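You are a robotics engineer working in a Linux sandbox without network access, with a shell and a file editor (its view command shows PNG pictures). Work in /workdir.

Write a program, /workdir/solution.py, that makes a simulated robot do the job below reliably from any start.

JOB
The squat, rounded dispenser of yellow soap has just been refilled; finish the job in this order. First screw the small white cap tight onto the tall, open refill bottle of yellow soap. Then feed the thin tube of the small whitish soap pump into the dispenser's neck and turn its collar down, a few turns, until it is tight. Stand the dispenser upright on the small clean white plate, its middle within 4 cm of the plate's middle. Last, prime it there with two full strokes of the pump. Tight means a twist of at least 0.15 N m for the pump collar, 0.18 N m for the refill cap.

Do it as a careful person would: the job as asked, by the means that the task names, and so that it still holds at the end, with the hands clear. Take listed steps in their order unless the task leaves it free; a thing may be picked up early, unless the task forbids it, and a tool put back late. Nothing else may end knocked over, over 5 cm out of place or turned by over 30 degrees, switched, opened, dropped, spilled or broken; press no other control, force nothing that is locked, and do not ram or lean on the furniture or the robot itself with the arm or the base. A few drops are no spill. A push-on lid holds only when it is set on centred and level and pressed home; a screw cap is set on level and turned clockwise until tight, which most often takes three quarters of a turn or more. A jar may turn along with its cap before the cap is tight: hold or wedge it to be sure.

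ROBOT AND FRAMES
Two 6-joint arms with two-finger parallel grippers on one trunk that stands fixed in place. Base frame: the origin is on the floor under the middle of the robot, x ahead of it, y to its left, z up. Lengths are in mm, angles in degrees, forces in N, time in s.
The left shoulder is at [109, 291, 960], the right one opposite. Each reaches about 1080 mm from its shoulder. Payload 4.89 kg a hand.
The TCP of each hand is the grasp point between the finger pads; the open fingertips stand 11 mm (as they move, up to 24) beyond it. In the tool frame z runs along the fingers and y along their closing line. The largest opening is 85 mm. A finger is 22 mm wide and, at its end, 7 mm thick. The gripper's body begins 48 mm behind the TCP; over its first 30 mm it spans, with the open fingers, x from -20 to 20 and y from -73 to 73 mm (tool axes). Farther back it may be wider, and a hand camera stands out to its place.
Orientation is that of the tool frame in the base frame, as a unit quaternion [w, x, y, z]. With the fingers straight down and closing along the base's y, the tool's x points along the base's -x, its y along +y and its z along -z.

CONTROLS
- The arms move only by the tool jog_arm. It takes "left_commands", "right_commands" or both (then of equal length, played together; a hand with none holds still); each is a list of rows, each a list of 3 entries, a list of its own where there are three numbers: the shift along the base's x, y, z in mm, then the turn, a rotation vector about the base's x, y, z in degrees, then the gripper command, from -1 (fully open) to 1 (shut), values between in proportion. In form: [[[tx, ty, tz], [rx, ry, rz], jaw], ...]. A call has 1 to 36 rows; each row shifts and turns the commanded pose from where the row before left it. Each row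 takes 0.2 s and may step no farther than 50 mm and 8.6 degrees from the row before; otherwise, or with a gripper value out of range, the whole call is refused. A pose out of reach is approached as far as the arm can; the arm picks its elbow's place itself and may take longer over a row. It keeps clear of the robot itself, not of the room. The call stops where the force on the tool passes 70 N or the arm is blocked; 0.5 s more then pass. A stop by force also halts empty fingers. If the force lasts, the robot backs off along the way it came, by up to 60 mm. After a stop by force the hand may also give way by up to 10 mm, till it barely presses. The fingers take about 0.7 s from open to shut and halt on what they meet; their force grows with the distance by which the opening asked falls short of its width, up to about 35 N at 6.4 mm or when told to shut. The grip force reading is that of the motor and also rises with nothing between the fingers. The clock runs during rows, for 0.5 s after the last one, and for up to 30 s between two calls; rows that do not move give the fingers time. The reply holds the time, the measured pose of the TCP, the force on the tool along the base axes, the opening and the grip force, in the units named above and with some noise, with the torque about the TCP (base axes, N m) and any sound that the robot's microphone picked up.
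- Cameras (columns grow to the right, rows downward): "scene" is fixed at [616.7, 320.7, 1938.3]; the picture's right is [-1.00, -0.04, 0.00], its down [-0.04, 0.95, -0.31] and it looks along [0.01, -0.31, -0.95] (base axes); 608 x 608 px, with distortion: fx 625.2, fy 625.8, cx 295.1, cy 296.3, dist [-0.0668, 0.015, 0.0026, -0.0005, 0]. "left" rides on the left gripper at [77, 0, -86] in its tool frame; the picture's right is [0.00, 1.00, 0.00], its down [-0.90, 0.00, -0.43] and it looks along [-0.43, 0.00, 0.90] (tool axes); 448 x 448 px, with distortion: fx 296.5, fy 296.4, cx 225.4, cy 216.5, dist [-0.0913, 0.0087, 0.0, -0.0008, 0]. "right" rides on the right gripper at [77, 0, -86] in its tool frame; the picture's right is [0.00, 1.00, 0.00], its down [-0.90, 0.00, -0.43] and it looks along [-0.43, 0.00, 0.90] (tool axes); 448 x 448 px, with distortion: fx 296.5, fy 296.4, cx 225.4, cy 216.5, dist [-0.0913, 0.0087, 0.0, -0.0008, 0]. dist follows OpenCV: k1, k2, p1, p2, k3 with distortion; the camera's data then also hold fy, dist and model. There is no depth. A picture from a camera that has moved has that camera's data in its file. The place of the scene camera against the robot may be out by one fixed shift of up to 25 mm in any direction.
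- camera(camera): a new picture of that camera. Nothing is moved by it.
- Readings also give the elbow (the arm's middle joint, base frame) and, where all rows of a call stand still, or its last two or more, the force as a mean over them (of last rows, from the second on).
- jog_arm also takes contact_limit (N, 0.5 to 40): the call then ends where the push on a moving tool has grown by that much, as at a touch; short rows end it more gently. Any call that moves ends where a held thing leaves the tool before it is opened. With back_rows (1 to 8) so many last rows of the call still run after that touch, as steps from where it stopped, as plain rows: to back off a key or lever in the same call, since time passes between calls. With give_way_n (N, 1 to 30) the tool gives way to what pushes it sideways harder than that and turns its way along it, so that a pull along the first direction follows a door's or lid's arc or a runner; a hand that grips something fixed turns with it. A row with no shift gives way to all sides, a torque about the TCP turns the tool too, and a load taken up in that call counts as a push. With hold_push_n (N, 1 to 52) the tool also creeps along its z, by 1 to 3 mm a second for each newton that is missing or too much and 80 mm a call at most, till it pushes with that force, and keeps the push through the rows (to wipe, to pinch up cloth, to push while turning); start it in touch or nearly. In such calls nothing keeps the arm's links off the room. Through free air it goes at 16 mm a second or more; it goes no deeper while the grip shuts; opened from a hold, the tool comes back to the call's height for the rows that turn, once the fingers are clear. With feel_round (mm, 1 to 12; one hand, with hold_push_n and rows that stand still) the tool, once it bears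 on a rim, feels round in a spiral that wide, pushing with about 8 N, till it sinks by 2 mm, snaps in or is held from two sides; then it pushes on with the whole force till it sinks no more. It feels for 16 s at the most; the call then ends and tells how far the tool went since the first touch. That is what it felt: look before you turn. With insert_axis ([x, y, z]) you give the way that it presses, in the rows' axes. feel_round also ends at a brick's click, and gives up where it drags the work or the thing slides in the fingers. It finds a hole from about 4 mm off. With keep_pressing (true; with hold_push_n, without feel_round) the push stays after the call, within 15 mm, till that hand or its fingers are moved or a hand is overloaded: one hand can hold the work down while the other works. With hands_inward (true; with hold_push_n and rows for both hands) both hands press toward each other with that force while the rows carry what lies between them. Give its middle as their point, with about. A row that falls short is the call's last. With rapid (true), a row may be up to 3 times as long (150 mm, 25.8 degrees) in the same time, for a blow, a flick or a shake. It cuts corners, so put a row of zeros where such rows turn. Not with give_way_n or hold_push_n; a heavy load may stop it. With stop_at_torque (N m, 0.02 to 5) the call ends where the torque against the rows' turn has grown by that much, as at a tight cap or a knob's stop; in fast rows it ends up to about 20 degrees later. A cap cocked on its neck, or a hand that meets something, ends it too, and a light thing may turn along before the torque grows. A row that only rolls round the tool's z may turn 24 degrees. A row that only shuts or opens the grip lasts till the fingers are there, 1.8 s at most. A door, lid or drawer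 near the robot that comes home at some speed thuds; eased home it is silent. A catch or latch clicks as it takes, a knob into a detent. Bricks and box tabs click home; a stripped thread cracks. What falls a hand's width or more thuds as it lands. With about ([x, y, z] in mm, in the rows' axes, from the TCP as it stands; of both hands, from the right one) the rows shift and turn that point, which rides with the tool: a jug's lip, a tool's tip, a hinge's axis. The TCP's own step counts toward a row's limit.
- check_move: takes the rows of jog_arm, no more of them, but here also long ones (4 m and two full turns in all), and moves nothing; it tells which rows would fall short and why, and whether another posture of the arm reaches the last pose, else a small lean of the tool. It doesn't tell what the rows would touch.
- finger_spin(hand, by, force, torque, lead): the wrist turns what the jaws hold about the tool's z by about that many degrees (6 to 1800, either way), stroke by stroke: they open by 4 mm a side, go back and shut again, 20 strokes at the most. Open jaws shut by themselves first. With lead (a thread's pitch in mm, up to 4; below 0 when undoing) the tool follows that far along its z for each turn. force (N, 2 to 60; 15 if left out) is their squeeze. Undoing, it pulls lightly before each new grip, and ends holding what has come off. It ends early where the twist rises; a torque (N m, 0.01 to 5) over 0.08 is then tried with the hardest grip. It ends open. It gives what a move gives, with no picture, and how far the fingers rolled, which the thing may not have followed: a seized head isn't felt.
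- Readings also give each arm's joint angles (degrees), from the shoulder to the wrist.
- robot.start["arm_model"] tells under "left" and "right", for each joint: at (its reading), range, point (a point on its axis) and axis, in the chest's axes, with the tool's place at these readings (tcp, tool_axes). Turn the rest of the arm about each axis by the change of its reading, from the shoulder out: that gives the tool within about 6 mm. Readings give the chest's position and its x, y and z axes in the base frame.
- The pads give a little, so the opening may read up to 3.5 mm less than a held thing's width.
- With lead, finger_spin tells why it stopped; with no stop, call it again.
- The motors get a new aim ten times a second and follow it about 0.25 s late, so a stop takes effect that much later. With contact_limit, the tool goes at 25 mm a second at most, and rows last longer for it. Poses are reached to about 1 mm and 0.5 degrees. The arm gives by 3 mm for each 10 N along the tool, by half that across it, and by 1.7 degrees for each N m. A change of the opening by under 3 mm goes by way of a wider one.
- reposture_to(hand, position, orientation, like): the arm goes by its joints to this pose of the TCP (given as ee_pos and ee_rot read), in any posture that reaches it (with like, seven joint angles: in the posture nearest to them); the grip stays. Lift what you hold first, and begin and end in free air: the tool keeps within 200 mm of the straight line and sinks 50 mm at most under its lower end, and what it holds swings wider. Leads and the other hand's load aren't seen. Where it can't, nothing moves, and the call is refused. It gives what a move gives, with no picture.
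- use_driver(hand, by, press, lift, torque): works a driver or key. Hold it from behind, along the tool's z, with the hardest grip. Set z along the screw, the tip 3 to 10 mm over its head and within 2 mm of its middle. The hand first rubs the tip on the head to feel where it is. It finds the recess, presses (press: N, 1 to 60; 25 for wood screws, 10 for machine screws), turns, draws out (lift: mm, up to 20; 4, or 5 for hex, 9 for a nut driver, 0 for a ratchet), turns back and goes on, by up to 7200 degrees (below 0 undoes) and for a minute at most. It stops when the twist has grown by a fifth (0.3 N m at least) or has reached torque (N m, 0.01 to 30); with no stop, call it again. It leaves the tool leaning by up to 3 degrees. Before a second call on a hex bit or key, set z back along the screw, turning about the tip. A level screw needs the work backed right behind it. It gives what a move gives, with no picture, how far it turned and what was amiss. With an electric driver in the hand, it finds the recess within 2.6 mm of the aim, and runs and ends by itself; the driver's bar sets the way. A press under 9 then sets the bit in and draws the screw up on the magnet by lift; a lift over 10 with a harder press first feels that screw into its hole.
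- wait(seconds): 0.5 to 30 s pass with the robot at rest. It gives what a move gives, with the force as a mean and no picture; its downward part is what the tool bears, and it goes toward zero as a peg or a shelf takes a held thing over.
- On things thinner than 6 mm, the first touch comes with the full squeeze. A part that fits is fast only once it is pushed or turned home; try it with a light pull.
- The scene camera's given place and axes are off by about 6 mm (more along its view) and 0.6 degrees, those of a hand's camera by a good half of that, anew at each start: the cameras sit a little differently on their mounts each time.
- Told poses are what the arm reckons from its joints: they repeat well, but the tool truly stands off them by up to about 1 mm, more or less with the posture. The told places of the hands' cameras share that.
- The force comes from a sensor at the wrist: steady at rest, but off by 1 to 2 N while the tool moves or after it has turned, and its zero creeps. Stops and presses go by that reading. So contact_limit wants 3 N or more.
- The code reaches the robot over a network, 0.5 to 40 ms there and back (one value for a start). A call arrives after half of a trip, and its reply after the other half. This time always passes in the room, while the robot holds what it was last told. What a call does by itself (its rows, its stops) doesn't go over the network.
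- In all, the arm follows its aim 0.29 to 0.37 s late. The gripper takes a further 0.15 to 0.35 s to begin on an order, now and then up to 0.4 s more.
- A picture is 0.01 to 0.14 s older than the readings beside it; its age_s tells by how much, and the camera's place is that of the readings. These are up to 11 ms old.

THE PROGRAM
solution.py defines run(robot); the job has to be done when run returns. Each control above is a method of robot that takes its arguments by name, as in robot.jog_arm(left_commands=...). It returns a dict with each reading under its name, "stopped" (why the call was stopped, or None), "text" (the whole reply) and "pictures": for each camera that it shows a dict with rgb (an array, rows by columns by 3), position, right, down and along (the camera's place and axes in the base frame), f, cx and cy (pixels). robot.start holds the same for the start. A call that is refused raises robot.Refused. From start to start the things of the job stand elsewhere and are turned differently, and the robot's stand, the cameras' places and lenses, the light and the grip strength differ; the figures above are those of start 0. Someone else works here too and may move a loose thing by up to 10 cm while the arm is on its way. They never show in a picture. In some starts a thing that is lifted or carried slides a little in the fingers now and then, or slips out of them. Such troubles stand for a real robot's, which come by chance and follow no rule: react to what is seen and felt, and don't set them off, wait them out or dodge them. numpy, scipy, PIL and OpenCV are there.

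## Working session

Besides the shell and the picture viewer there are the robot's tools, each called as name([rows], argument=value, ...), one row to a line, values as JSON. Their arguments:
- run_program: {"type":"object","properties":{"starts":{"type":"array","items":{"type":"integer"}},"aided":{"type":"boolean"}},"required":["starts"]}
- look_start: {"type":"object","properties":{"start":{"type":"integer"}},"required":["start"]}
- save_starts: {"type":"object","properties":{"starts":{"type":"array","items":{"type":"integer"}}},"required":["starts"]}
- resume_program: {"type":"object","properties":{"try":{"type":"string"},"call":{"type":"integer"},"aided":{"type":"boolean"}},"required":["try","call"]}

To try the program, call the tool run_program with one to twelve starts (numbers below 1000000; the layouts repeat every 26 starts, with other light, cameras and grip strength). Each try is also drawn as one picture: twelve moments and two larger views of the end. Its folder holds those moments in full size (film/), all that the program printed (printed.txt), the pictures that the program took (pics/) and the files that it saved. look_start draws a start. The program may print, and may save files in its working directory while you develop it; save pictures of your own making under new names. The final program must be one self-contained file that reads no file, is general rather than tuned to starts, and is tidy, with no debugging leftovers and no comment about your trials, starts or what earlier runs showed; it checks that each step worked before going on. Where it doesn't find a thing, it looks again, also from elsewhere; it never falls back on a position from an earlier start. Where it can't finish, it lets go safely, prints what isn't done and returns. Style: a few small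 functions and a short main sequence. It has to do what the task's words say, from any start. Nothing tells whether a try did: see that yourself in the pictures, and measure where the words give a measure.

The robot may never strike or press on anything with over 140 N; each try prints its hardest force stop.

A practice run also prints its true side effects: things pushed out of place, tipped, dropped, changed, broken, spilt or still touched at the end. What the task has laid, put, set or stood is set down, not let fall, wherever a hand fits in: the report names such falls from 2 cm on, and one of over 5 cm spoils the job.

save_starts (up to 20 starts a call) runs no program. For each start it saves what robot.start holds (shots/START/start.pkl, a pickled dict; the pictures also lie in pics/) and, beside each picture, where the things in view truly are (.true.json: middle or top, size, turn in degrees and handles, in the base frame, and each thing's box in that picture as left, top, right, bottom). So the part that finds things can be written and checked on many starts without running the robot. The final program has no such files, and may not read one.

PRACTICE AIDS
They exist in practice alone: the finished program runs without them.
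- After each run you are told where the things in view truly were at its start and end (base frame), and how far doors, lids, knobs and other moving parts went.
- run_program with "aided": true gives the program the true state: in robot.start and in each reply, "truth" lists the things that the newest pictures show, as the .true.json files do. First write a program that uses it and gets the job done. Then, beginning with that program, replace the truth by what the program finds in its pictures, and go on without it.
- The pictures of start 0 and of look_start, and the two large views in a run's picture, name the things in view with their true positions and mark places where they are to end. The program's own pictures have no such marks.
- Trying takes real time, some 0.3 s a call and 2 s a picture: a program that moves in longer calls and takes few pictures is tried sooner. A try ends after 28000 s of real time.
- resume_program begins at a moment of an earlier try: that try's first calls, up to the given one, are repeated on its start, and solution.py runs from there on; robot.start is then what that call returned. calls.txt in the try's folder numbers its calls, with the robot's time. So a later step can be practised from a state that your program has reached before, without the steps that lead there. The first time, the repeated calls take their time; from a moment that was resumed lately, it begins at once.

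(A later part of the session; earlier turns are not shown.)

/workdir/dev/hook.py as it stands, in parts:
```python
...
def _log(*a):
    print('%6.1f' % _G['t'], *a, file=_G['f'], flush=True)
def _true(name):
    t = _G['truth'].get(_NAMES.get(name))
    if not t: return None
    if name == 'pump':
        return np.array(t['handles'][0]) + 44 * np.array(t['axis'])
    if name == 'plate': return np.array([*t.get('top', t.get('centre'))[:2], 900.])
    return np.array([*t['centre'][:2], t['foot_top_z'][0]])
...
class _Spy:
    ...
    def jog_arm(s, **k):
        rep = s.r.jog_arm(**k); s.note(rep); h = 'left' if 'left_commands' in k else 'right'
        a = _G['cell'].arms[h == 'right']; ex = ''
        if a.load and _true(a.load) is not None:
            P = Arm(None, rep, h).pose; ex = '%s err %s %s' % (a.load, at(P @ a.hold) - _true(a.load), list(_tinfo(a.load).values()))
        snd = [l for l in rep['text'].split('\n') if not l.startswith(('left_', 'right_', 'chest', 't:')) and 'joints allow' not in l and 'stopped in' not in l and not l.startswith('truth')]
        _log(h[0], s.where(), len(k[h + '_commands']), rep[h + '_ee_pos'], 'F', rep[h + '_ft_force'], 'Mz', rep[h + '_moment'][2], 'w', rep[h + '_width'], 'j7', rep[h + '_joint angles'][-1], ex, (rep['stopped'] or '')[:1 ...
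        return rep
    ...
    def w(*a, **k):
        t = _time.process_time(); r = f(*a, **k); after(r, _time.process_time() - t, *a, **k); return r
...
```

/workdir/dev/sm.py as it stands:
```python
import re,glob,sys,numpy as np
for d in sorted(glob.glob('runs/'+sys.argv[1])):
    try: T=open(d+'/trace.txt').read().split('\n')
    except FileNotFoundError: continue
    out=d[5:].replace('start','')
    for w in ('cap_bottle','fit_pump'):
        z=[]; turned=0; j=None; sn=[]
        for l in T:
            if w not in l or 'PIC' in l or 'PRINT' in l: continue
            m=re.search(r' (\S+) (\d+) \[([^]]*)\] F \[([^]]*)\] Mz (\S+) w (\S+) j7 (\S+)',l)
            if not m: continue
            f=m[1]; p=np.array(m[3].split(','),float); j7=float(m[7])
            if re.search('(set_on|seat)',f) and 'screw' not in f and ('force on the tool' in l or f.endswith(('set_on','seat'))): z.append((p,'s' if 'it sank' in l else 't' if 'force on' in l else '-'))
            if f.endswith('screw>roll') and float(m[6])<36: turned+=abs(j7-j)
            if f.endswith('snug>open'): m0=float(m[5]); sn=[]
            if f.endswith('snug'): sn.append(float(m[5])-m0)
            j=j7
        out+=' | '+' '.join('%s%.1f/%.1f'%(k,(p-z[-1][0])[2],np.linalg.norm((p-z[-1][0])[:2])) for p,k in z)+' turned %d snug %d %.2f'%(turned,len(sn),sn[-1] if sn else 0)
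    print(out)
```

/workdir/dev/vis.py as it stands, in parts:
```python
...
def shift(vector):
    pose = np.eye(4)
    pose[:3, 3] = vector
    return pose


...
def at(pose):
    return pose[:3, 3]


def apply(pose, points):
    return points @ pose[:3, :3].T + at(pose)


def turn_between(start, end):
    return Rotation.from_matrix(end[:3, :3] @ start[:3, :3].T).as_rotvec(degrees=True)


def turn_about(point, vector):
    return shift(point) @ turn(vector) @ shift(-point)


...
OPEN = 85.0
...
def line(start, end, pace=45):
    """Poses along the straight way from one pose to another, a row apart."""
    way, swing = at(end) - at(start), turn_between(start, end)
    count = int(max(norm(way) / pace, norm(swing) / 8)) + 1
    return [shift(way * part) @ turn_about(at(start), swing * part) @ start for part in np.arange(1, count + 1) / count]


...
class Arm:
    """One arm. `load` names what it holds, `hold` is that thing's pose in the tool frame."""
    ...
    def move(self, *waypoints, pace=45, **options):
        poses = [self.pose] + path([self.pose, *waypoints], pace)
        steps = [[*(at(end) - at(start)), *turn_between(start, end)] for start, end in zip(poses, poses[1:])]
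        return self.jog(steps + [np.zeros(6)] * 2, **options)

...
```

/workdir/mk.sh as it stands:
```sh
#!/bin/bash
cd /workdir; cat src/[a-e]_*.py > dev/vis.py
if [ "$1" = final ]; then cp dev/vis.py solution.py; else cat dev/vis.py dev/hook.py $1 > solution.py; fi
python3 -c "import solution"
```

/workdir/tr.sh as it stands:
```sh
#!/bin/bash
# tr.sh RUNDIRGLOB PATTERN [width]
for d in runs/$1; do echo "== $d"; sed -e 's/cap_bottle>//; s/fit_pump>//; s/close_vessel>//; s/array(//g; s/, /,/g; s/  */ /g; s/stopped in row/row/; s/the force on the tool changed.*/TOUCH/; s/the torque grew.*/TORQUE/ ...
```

```bash
cd /workdir && cat > dev/faults.py <<'EOF'

# ---- fault injection (practice only)
_F = []
def _due(k):
    if _F and _F[0][0] == k: f = _F.pop(0); _log('FAULT', f); return f
def _raw(arm, poses, jaws):
    poses = [arm.pose] + poses
    rows = [[list(map(float, at(b) - at(a))), list(map(float, turn_between(a, b))), j] for a, b, j in zip(poses, poses[1:], jaws)]
    arm.readings.update(arm.robot.jog_arm(**{arm.side + '_commands': rows}))
def _letgo(arm, shut=True):
    _raw(arm, [arm.pose] * 4, [1 - 2 * (arm.opening + 20) / OPEN] * 4)
    if shut: _raw(arm, [arm.pose] * 5, [1] * 5)
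_il = inspect_load
def inspect_load(cell, arm, near):
    f = _due('drop ' + arm.load)
    if f:
        up = shift(f[1] * Z) @ arm.pose
        arm.move(up); P = line(arm.pose, near, 30)[:f[2]]
        _raw(arm, P, [1] * (len(P) - 3) + [-1] * 3); _raw(arm, [arm.pose] * 5, [1] * 5); arm.move(arm.pose)
    _il(cell, arm, near)
    f = _due('dropat ' + arm.load)
    if f: _letgo(arm); arm.move(arm.pose)
    f = _due('tilt ' + arm.load)
    if f: arm.hold = turn_about(apply(arm.hold, 14 * Z), f[1] * Y) @ arm.hold
    f = _due('off ' + arm.load)
    if f: arm.hold = arm.hold @ shift(f[1])
_mv = Arm.move
def _move(arm, *w, **k):
    if k.get('pace') == 4.5:
        f = _due('slipin ' + arm.load)
        if f:
            _mv(arm, shift(f[1]) @ w[-1], pace=5, contact_limit=4); _letgo(arm, False); _raw(arm, line(arm.pose, arm.pose @ shift(-60 * Z), 15), [-.5] * 9); _raw(arm, [arm.pose] * 5, [1] * 5); _mv(arm, arm.pose)
    return _mv(arm, *w, **k)
Arm.move = _move
_w = watch
def watch(cell):
    for arm in cell.arms:
        if arm.load == 'dispenser' and 'cross_rim' in [f.name for f in _tb.extract_stack()]:
            f = _due('rim')
            if f and f[1]: _raw(arm, [arm.pose] * 4, [1 - 2 * 54 / OPEN] * 4); _raw(arm, [arm.pose] * 5, [1] * 5)
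    _w(cell)
_at = attempt
def attempt(c, s, tries=9): return _at(c, s, tries)
_r0 = _run
def _run(robot):
    _F.extend(_PLAN.get(int(_true('dispenser')[1]), [])); _r0(robot)
EOF
cat > dev/x2.py <<'EOF'
_PLAN = {177: [('tilt cap', 12), ('tilt pump', 5.5), ('tilt pump', -11), ('slipin pump', (0, 0, 70)), ('rim', 1), ('rim', 0), ('rim', 1)],
         206: [('dropat cap',), ('drop cap', 100, 4), ('slipin cap', (2, 0, 26)), ('dropat pump',), ('drop pump', 150, 8)]}
EOF
./mk.sh "dev/faults.py dev/x2.py"
```

```text
(no output)
```

run_program(starts=[7,24], aided=true)

```text
start 7: the program ran to its end; ended at 310 s after 171 calls; force stops 0; side effects: none; picture: runs/016_start7/film.png
truly, at the start (base frame, mm): soap refill bottle middle [663.0, -65.0, 993.0], turned 67.0 degrees; soap dispenser middle [725.0, 177.0, 965.0], turned 167.0 degrees; side plate top [890.0, 30.0, 906.0], turned -90.0 degrees; soap pump middle [653.0, 301.0, 912.0], slid to -0.0 (shut 0.0, open 11.0); pump collar middle [735.0, 308.0, 914.0], turned -89.0 degrees; refill cap middle [680.0, -300.0, 909.0], turned -90.0 degrees
truly, at the end (base frame, mm): soap refill bottle middle [663.0, -67.0, 993.0], turned 66.0 degrees; soap dispenser middle [724.0, 137.0, 965.0], turned -163.0 degrees; side plate top [890.0, 30.0, 906.0], turned -90.0 degrees; soap pump middle [811.0, 241.0, 912.0], slid to -0.0 (shut 0.0, open 11.0)
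truly, parts that move: soap pump slides from 0 (shut) to 11 (open) mm: -0 at the start, -0 to -0 on the way, -0 at the end; dishwasher program dial turns from 0 (shut) to 240 (open) degrees: 0 at the start, 0 to 0 on the way, 0 at the end; dishwasher power button slides from 0 (shut) to 2 (open) mm: -0 at the start, -0 to -0 on the way, -0 at the end; dishwasher start button slides from 0 (shut) to 2 (open) mm: -0 at the start, -0 to -0 on the way, -0 at the end; kitchen scale tare button slides from 0 (shut) to 2 (open) mm: -0 at the start, -0 to -0 on the way, -0 at the end; kettle switch turns from 0 (shut) to 14 (open) degrees: 0 at the start, 0 to 0 on the way, 0 at the end; top right drawer unit drawer slides from 0 (shut) to 575 (open) mm: 0 at the start, 0 to 0 on the way, 0 at the end
fit_pump: the pump has slipped out of the grip
fit_pump: the pump has slipped out of the grip
fit_pump: the left arm fell short
fit_pump: there is no room to turn the pump
fit_pump: there is no room to turn the pump
fit_pump: there is no room to turn the pump
fit_pump: there is no room to turn the pump
fit_pump: there is no room to turn the pump
fit_pump: there is no room to turn the pump
Not done: screw the pump into the dispenser; stand the dispenser on the plate; prime the pump with two strokes; leave the dispenser on the plate
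sim time 297.0

start 24: the program ran to its end; ended at 327 s after 211 calls; force stops 0; side effects: soap refill/cap on the floor; picture: runs/016_start24/film.png
truly, at the start (base frame, mm): soap refill bottle middle [636.0, -135.0, 993.0], turned 60.0 degrees; soap dispenser middle [614.0, 206.0, 965.0], turned 146.0 degrees; side plate top [877.0, 63.0, 906.0], turned -15.0 degrees; soap pump middle [653.0, 301.0, 912.0], slid to -0.0 (shut 0.0, open 11.0); pump collar middle [735.0, 308.0, 914.0], turned -89.0 degrees
truly, at the end (base frame, mm): soap refill bottle middle [636.0, -135.0, 993.0], turned 60.0 degrees; soap dispenser middle [614.0, 206.0, 965.0], turned 146.0 degrees; side plate top [877.0, 63.0, 906.0], turned -15.0 degrees; soap pump middle [653.0, 301.0, 912.0], slid to -0.0 (shut 0.0, open 11.0)
truly, parts that move: soap pump slides from 0 (shut) to 11 (open) mm: -0 at the start, -0 to -0 on the way, -0 at the end; dishwasher program dial turns from 0 (shut) to 240 (open) degrees: 0 at the start, 0 to 0 on the way, 0 at the end; dishwasher power button slides from 0 (shut) to 2 (open) mm: -0 at the start, -0 to -0 on the way, -0 at the end; kitchen scale tare button slides from 0 (shut) to 2 (open) mm: -0 at the start, -0 to -0 on the way, -0 at the end; kettle switch turns from 0 (shut) to 14 (open) degrees: 0 at the start, 0 to 0 on the way, 0 at the end; kettle lid turns from 0 (shut) to 82 (open) degrees: -0 at the start, -0 to -0 on the way, -0 at the end; dial turns from 0 (shut) to 355 (open) degrees: 0 at the start, 0 to 0 on the way, 0 at the end
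cap_bottle: the cap has slipped out of the grip
cap_bottle: cannot find the cap
cap_bottle: cannot find the cap
cap_bottle: cannot find the cap
cap_bottle: cannot find the cap
cap_bottle: cannot find the cap
cap_bottle: cannot find the cap
cap_bottle: cannot find the cap
cap_bottle: cannot find the cap
Not done: screw the cap onto the refill bottle; leave the refill bottle in its place; screw the pump into the dispenser; stand the dispenser on the plate; prime the pump with two strokes; leave the dispenser on the plate
sim time 326.5
```

```bash
cd /workdir && ./tr.sh '016_*' 'FAULT|PRINT|seat_part|set_on.* err |in hand|find (cap|pump) \(|reach' 230 | uniq | head -70; python3 dev/sm.py '016*'
```

```text
== runs/016_start24
 33.8 find cap ([ 679.9,-299.7, 900. ]),0,'q1.00') err [-0.1 0.3 0. ] {'yaw': -90.0,'tilt': 0}
 33.8 find pump ([690.9,308.4,914. ]),-178,'q1.00') err [-0.1 1.5 0. ] {'axis': [1.0,0.02,0.0],'now': -0.0}
 33.8 find cap ([ 679.9,-299.7, 900. ]),0,'q1.00') err [-0.1 0.3 0. ] {'yaw': -90.0,'tilt': 0}
 33.8 find pump ([690.9,308.4,914. ]),-178,'q1.00') err [-0.1 1.5 0. ] {'axis': [1.0,0.02,0.0],'now': -0.0}
 33.8 find cap ([ 679.9,-299.7, 900. ]),0,'q1.00') err [-0.1 0.3 0. ] {'yaw': -90.0,'tilt': 0}
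 33.8 find pump ([690.9,308.4,914. ]),-178,'q1.00') err [-0.1 1.5 0. ] {'axis': [1.0,0.02,0.0],'now': -0.0}
 60.2 r _run>set_on>_move>move 7 [679.8,-300.0,1006.1] F [0.0,0.9,-0.8] Mz -0.01 w 32.7 j7 -1.2 cap err [ 0.1 -0.1 -0.5] [-90.0,0] 
 62.5 r _run>set_on>inspect_load>inspect_load>travel>_move>move 8 [637.5,-174.8,1133.1] F [0.5,-1.1,0.2] Mz 0.0 w 32.7 j7 0.7 cap err [ 0.7 -0.8 -0.5] [-80.0,0] 
 62.5 in hand ([ 1.2, 1.7,-1.3]),[0.,0.,0.]))
 62.5 FAULT ('dropat cap',)
 64.5 r _run>set_on>inspect_load>_letgo>_raw 4 [637.4,-174.9,1133.1] F [0.2,-0.8,0.1] Mz 0.0 w 52.9 j7 0.8 cap err [ 2.1 -0.7 -1.8] [-80.0,0] ['heard: thud,thud,thud']
 67.0 r _run>set_on>inspect_load>_letgo>_raw 5 [637.4,-174.9,1133.1] F [0.5,-1.1,0.1] Mz 0.0 w 0.0 j7 0.8 cap err [ 2.1 -0.7 -1.8] [-80.0,0] 
 68.2 r _run>set_on>inspect_load>_move>move 3 [637.4,-174.9,1133.1] F [0.3,-1.3,0.4] Mz 0.0 w 0.0 j7 0.8 cap err [ 2.1 -0.7 -1.8] [-80.0,0] 
 68.2 PRINT cap_bottle: the cap has slipped out of the grip
 82.3 find pump ([690.9,308.4,914. ]),-178,'q1.00') err [-0.1 1.5 0. ] {'axis': [1.0,0.02,0.0],'now': -0.0}
 105.3 PRINT cap_bottle: cannot find the cap
 112.8 find pump ([690.9,308.4,914. ]),-178,'q1.00') err [-0.1 1.5 0. ] {'axis': [1.0,0.02,0.0],'now': -0.0}
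 136.2 PRINT cap_bottle: cannot find the cap
 143.6 find pump ([690.9,308.4,914. ]),-178,'q1.00') err [-0.1 1.5 0. ] {'axis': [1.0,0.02,0.0],'now': -0.0}
 167.0 PRINT cap_bottle: cannot find the cap
 174.5 find pump ([690.9,308.4,914. ]),-178,'q1.00') err [-0.1 1.5 0. ] {'axis': [1.0,0.02,0.0],'now': -0.0}
 197.4 PRINT cap_bottle: cannot find the cap
 204.8 find pump ([690.8,308.4,914. ]),-178,'q1.00') err [-0.2 1.5 0. ] {'axis': [1.0,0.02,0.0],'now': -0.0}
 204.8 find pump ([690.9,308.4,914. ]),-178,'q1.00') err [-0.1 1.5 0. ] {'axis': [1.0,0.02,0.0],'now': -0.0}
 227.5 PRINT cap_bottle: cannot find the cap
 234.9 find pump ([690.9,308.4,914. ]),-178,'q1.00') err [-0.1 1.5 0. ] {'axis': [1.0,0.02,0.0],'now': -0.0}
 257.8 PRINT cap_bottle: cannot find the cap
 265.3 find pump ([690.9,308.3,914. ]),-178,'q1.00') err [-0.1 1.5 0. ] {'axis': [1.0,0.02,0.0],'now': -0.0}
 288.4 PRINT cap_bottle: cannot find the cap
 295.8 find pump ([690.9,308.4,914. ]),-178,'q1.00') err [-0.1 1.5 0. ] {'axis': [1.0,0.02,0.0],'now': -0.0}
 319.0 PRINT cap_bottle: cannot find the cap
 326.5 PRINT Not done: screw the cap onto the refill bottle; leave the refill bottle in its place; screw the pump into the dispenser; stand the dispenser on the plate; prime the pump with two strokes; leave the dispenser on the pl
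== runs/016_start7
 34.3 find cap ([ 679.1,-301.2, 900. ]),0,'q1.00') err [-0.9 -1.2 0. ] {'yaw': -90.0,'tilt': 0}
 34.3 find pump ([690.1,306.7,914. ]),-178,'q1.00') err [-0.9 -0.1 0. ] {'axis': [1.0,0.02,0.0],'now': -0.0}
 34.3 find cap ([ 679.1,-301.2, 900. ]),0,'q1.00') err [-0.9 -1.2 0. ] {'yaw': -90.0,'tilt': 0}
 34.3 find pump ([690.1,306.7,914. ]),-178,'q1.00') err [-0.9 -0.1 0. ] {'axis': [1.0,0.02,0.0],'now': -0.0}
 34.3 find cap ([ 679.1,-301.3, 900. ]),0,'q1.00') err [-0.9 -1.3 0. ] {'yaw': -90.0,'tilt': 0}
 34.3 find pump ([690.1,306.7,914. ]),-178,'q1.00') err [-0.9 -0.1 0. ] {'axis': [1.0,0.02,0.0],'now': -0.0}
 62.2 r _run>set_on>_move>move 6 [680.4,-300.5,1005.9] F [0.4,-0.1,-0.1] Mz -0.02 w 32.8 j7 -1.6 cap err [-0.5 0.6 -0.8] [-90.0,0] 
 64.3 r _run>set_on>inspect_load>inspect_load>travel>_move>move 7 [622.3,-146.6,1133.0] F [0.4,0.1,0.0] Mz -0.01 w 32.8 j7 4.1 cap err [-0.4 0.2 0.3] [-81.0,1] 
 64.3 in hand ([ 1.1,-0.8,-1.3]),[0.,0.,0.]))
 64.3 FAULT ('tilt cap',12)
 66.5 r _run>set_on>seat_part>_move>move 7 [659.6,-67.7,1134.1] F [0.1,-0.3,-0.2] Mz 0.01 w 32.8 j7 10.2 cap err [-0.6 -0.1 1.4] [-81.0,12] 
 68.4 r _run>set_on>seat_part>_move>move 11 [659.4,-68.7,1114.7] F [0.6,-0.3,1.7] Mz 0.03 w 32.8 j7 10.2 cap err [ 0.4 -0.1 2. ] [-81.0,12] row 7 (right hand): TOUCH
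 73.3 r _run>set_on>seat_part 3 [658.4,-67.3,1102.8] F [0.7,0.5,1.4] Mz -0.02 w 32.8 j7 10.3 cap err [0.4 0.3 1.1] [-81.0,12] row 3 (right hand): it sank and bears again,or is held from two sides; the commanded pose is now t ['the
 136.2 find pump ([690.1,306.7,914. ]),-178,'q1.00') err [-0.9 -0.1 0. ] {'axis': [1.0,0.02,0.0],'now': -0.0}
 136.2 find pump ([690.1,306.7,914. ]),-178,'q1.00') err [-0.9 -0.2 0. ] {'axis': [1.0,0.02,0.0],'now': -0.0}
 159.8 find pump ([690.1,306.8,914. ]),-178,'q1.00') err [-0.9 -0.1 0. ] {'axis': [1.0,0.02,0.0],'now': -0.0}
 185.3 l _run>set_on>_move>move 7 [636.2,306.1,999.9] F [-2.0,1.2,-1.2] Mz -0.07 w 27.6 j7 -0.9 pump err [0.1 0.6 0. ] [[1.0,0.02,0.0],-0.0] 
 190.8 l _run>set_on>inspect_load>inspect_load>travel>_move>move 23 [732.2,108.8,1173.1] F [2.5,-0.9,2.2] Mz -0.39 w 27.6 j7 37.6 pump err [0.1 0.4 0.1] [[-0.02,-0.04,-1.0],-0.0] 
 190.8 in hand ([-1.4,-0.6, 0. ]),[-2.6, 1.1, 0. ]))
 190.8 FAULT ('tilt pump',5.5)
 192.4 l _run>set_on>seat_part>_move>move 4 [726.7,144.7,1176.8] F [2.2,-1.2,2.8] Mz -0.35 w 27.6 j7 42.2 pump err [-0.9 -2.7 0.1] [[0.04,0.08,-1.0],-0.0] 
 194.1 l _run>set_on>seat_part>_move>move 34 [726.4,145.0,1161.3] F [0.1,0.0,1.5] Mz 0.01 w 27.6 j7 42.1 pump err [-1.2 -2.4 -0.3] [[0.04,0.08,-1.0],-0.0] row 6 (left hand): TOUCH
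 195.6 l _run>set_on>_move>move 4 [726.5,145.1,1173.3] F [-0.4,0.2,-1.2] Mz 0.06 w 27.6 j7 42.1 pump err [-1.1 -2.3 -0.4] [[0.04,0.08,-1.0],-0.0] 
 200.8 l _run>set_on>travel>_move>move 22 [635.5,306.6,999.8] F [-4.3,2.4,-3.4] Mz -0.05 w 3.6 j7 -0.9 pump err [56.6 3. 38.7] [[0.31,0.02,0.95],-0.0] 
 200.8 PRINT fit_pump: the pump has slipped out of the grip
 215.7 find pump ([650.5,297.6,914. ]),-179,'q1.00') err [-0.5 0.2 -0. ] {'axis': [1.0,0.01,0.0],'now': -0.0}
 243.1 l _run>set_on>_move>move 7 [595.8,297.6,999.3] F [-3.9,2.9,-3.9] Mz -0.11 w 28.0 j7 -0.6 pump err [ 0.4 0.4 -0.6] [[1.0,0.01,0.0],-0.0] 
 248.5 l _run>set_on>inspect_load>inspect_load>travel>_move>move 23 [730.9,109.5,1173.7] F [0.2,0.3,0.0] Mz -0.01 w 27.6 j7 36.9 pump err [-2.4 -3.6 -2.8] [[-0.04,-0.08,-1.0],-0.0] 
 248.5 in hand ([0. ,2.2,0. ]),[-3.7, 1.9, 0. ]))
 248.5 FAULT ('tilt pump',-11)
 250.2 l _run>set_on>seat_part>_move>move 4 [725.9,142.8,1172.8] F [0.0,0.0,-0.4] Mz 0.0 w 27.6 j7 26.8 pump err [-0.2 -0.1 -3.4] [[-0.09,-0.17,-0.98],-0.0] 
 250.2 FAULT ('slipin pump',(0,0,70))
 252.9 l _run>set_on>seat_part>_move>move 16 [728.0,144.3,1131.1] F [0.2,0.0,0.1] Mz -0.01 w 27.6 j7 26.6 pump err [ 0.5 0.1 -3.1] [[-0.1,-0.19,-0.98],-0.0] row 11 (left hand): TOUCH
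 254.8 l _run>set_on>seat_part>_move>_letgo>_raw 4 [728.0,144.2,1131.1] F [0.1,-0.2,-0.1] Mz -0.03 w 48.4 j7 27.3 pump err [-112.4 -76.7 197.7] [[0.74,-0.67,0.0],-0.0] ['heard: thud']
 256.6 l _run>set_on>seat_part>_move>_raw 5 [752.7,195.3,1150.4] F [0.3,0.0,0.2] Mz -0.04 w 63.6 j7 24.4 pump err [-87.7 -25.6 217. ] [[0.74,-0.67,0.0],-0.0] 
 259.3 l _run>set_on>seat_part>_move>_raw 5 [752.5,195.2,1150.2] F [0.5,0.4,0.4] Mz -0.04 w 0.0 j7 24.4 pump err [-87.9 -25.7 216.8] [[0.74,-0.67,0.0],-0.0] 
016_24 |  turned 0 snug 0 0.00 |  turned 0 snug 0 0.00
016_7 | t0.0/0.0 turned 448 snug 5 0.53 | t30.2/1.7 t0.0/0.0 turned 0 snug 0 0.00
```

View /workdir/runs/016_start7/film.png

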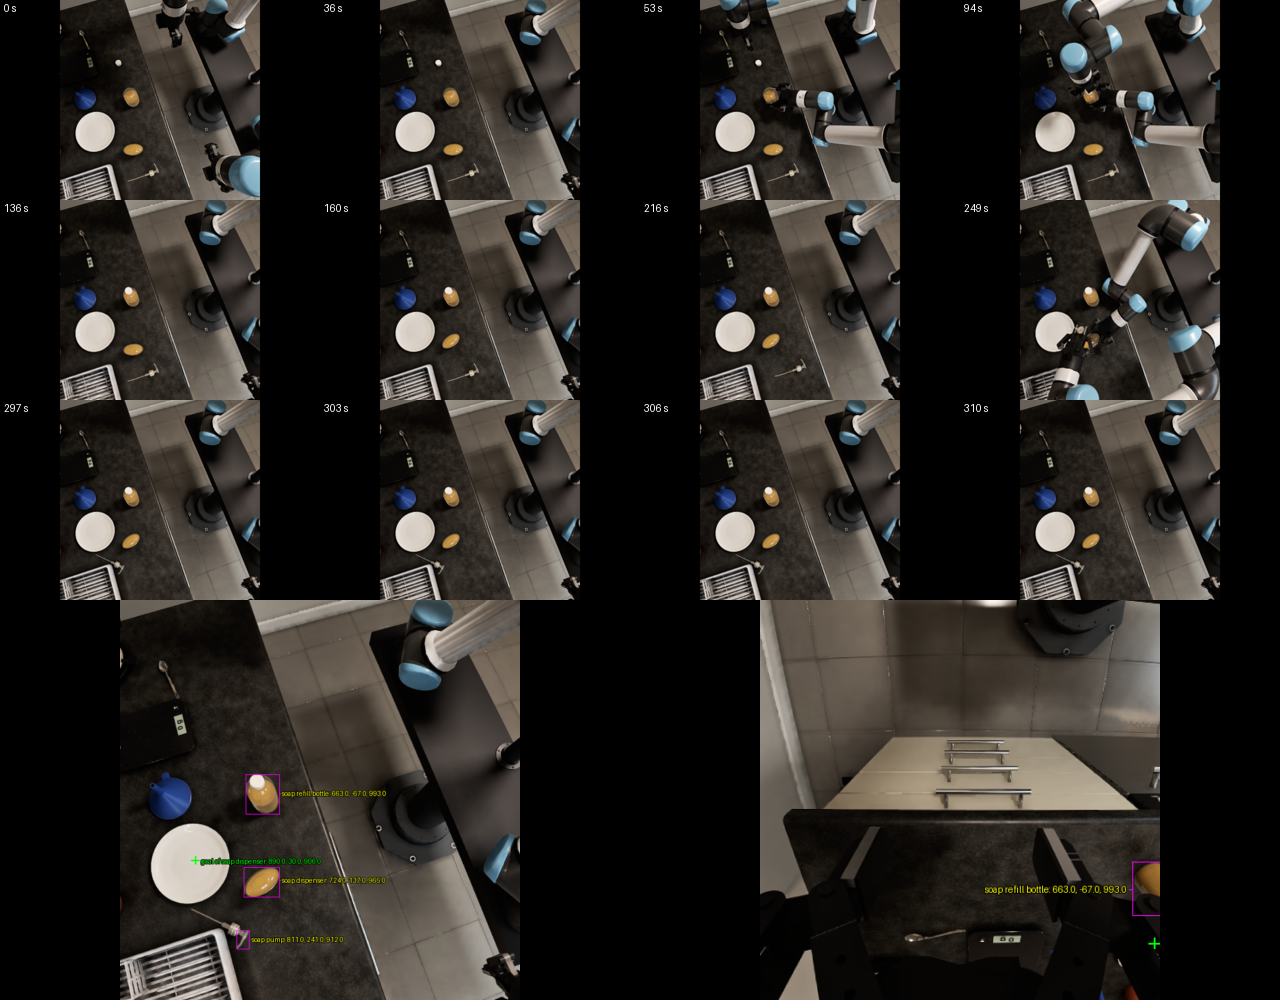

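```bash
cd /workdir && ./tr.sh '016_start7' '.' 260 | awk '$1>259' | grep -v "find [bdf]\|find pl" | head -24
```

```text
== runs/016_start7
 259.3 l _run>set_on>seat_part>_move>_raw 5 [752.5,195.2,1150.2] F [0.5,0.4,0.4] Mz -0.04 w 0.0 j7 24.4 pump err [-87.9 -25.7 216.8] [[0.74,-0.67,0.0],-0.0] 
 260.8 l _run>set_on>seat_part>_move>move 3 [752.5,195.2,1150.2] F [0.4,0.2,0.4] Mz -0.04 w 0.0 j7 24.4 pump err [-87.9 -25.7 216.8] [[0.74,-0.67,0.0],-0.0] 
 260.8 PRINT fit_pump: the pump has slipped out of the grip
 262.4 l _run>clear_hands>release>open 1 [752.5,195.2,1150.2] F [0.4,0.1,0.5] Mz -0.04 w 52.0 j7 24.4 
 263.3 l _run>clear_hands>release>_move>move 8 [752.5,195.2,1150.2] F [0.3,0.0,0.5] Mz -0.04 w 52.0 j7 24.4 ['left hand out of reach,approached as far as the arm can: row 1 (row 1: joint 3 at its end (1 is at the shoulder); short by 14.0 mm and 0.0 degrees)']
 263.3 PRINT fit_pump: the left arm fell short
 266.9 l _run>clear_hands>travel>_move>move 14 [369.5,449.0,1200.0] F [-2.6,1.3,-3.1] Mz 0.05 w 52.0 j7 -30.7 
 268.2 r _run>clear_hands>release>open 1 [713.6,132.9,976.9] F [0.8,0.1,-1.4] Mz 0.03 w 72.0 j7 7.6 
 270.5 r _run>clear_hands>release>_move>move 8 [644.9,111.0,1010.9] F [1.0,0.6,-1.0] Mz -0.02 w 72.0 j7 8.6 
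 275.1 r _run>clear_hands>travel>_move>move 19 [369.8,-449.6,1199.5] F [0.4,0.4,0.1] Mz 0.0 w 72.0 j7 -31.1 
 275.1 PIC 38 scene _run>search>survey
 278.9 l _run>look_at_mouth>look_down>travel>_move>move 14 [789.4,160.3,1088.2] F [-2.3,1.4,-2.3] Mz 0.05 w 52.0 j7 29.6 
 278.9 PIC 39 left _run>look_at_mouth>look_down
 278.9 mouth [-0.6 1.1 0. ]
 278.9 PIC 40 scene _run>search>survey
 278.9 find pump None {'axis': [0.74,-0.67,0.0],'now': -0.0}
 283.1 r _run>search>look_down>travel>_move>move 12 [704.2,-154.0,1159.6] F [0.1,0.2,0.3] Mz -0.01 w 72.0 j7 31.2 
 283.1 PIC 41 right _run>search>look_down
 283.1 find pump None {'axis': [0.74,-0.67,0.0],'now': -0.0}
 285.7 r _run>search>look_down>travel>_move>move 7 [703.4,-356.3,1160.0] F [0.0,0.7,-0.2] Mz -0.02 w 72.0 j7 -26.2 
 285.7 PIC 42 right _run>search>look_down
 285.7 find pump None {'axis': [0.74,-0.67,0.0],'now': -0.0}
 287.8 l _run>search>look_down>travel>_move>move 5 [708.2,130.1,1160.4] F [-2.4,1.4,-3.1] Mz 0.06 w 52.0 j7 13.3 
```

```bash
cd /workdir && ./tr.sh '016_start7' 'find pump' 260 | awk '$1>287' | uniq | head; python3 dev/pv.py '016_start7' ':(38|40|43|44) ' ':'
```

```text
== runs/016_start7
 287.8 find pump ([835.7,211.7,914. ]),138,'q1.00') err [0.1 0.2 0. ] {'axis': [0.74,-0.67,0.0],'now': -0.0}
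 297.0 find pump ([835.4,211.4,914. ]),137,'q1.00') err [-0.1 -0.1 0. ] {'axis': [0.74,-0.67,0.0],'now': -0.0}
```

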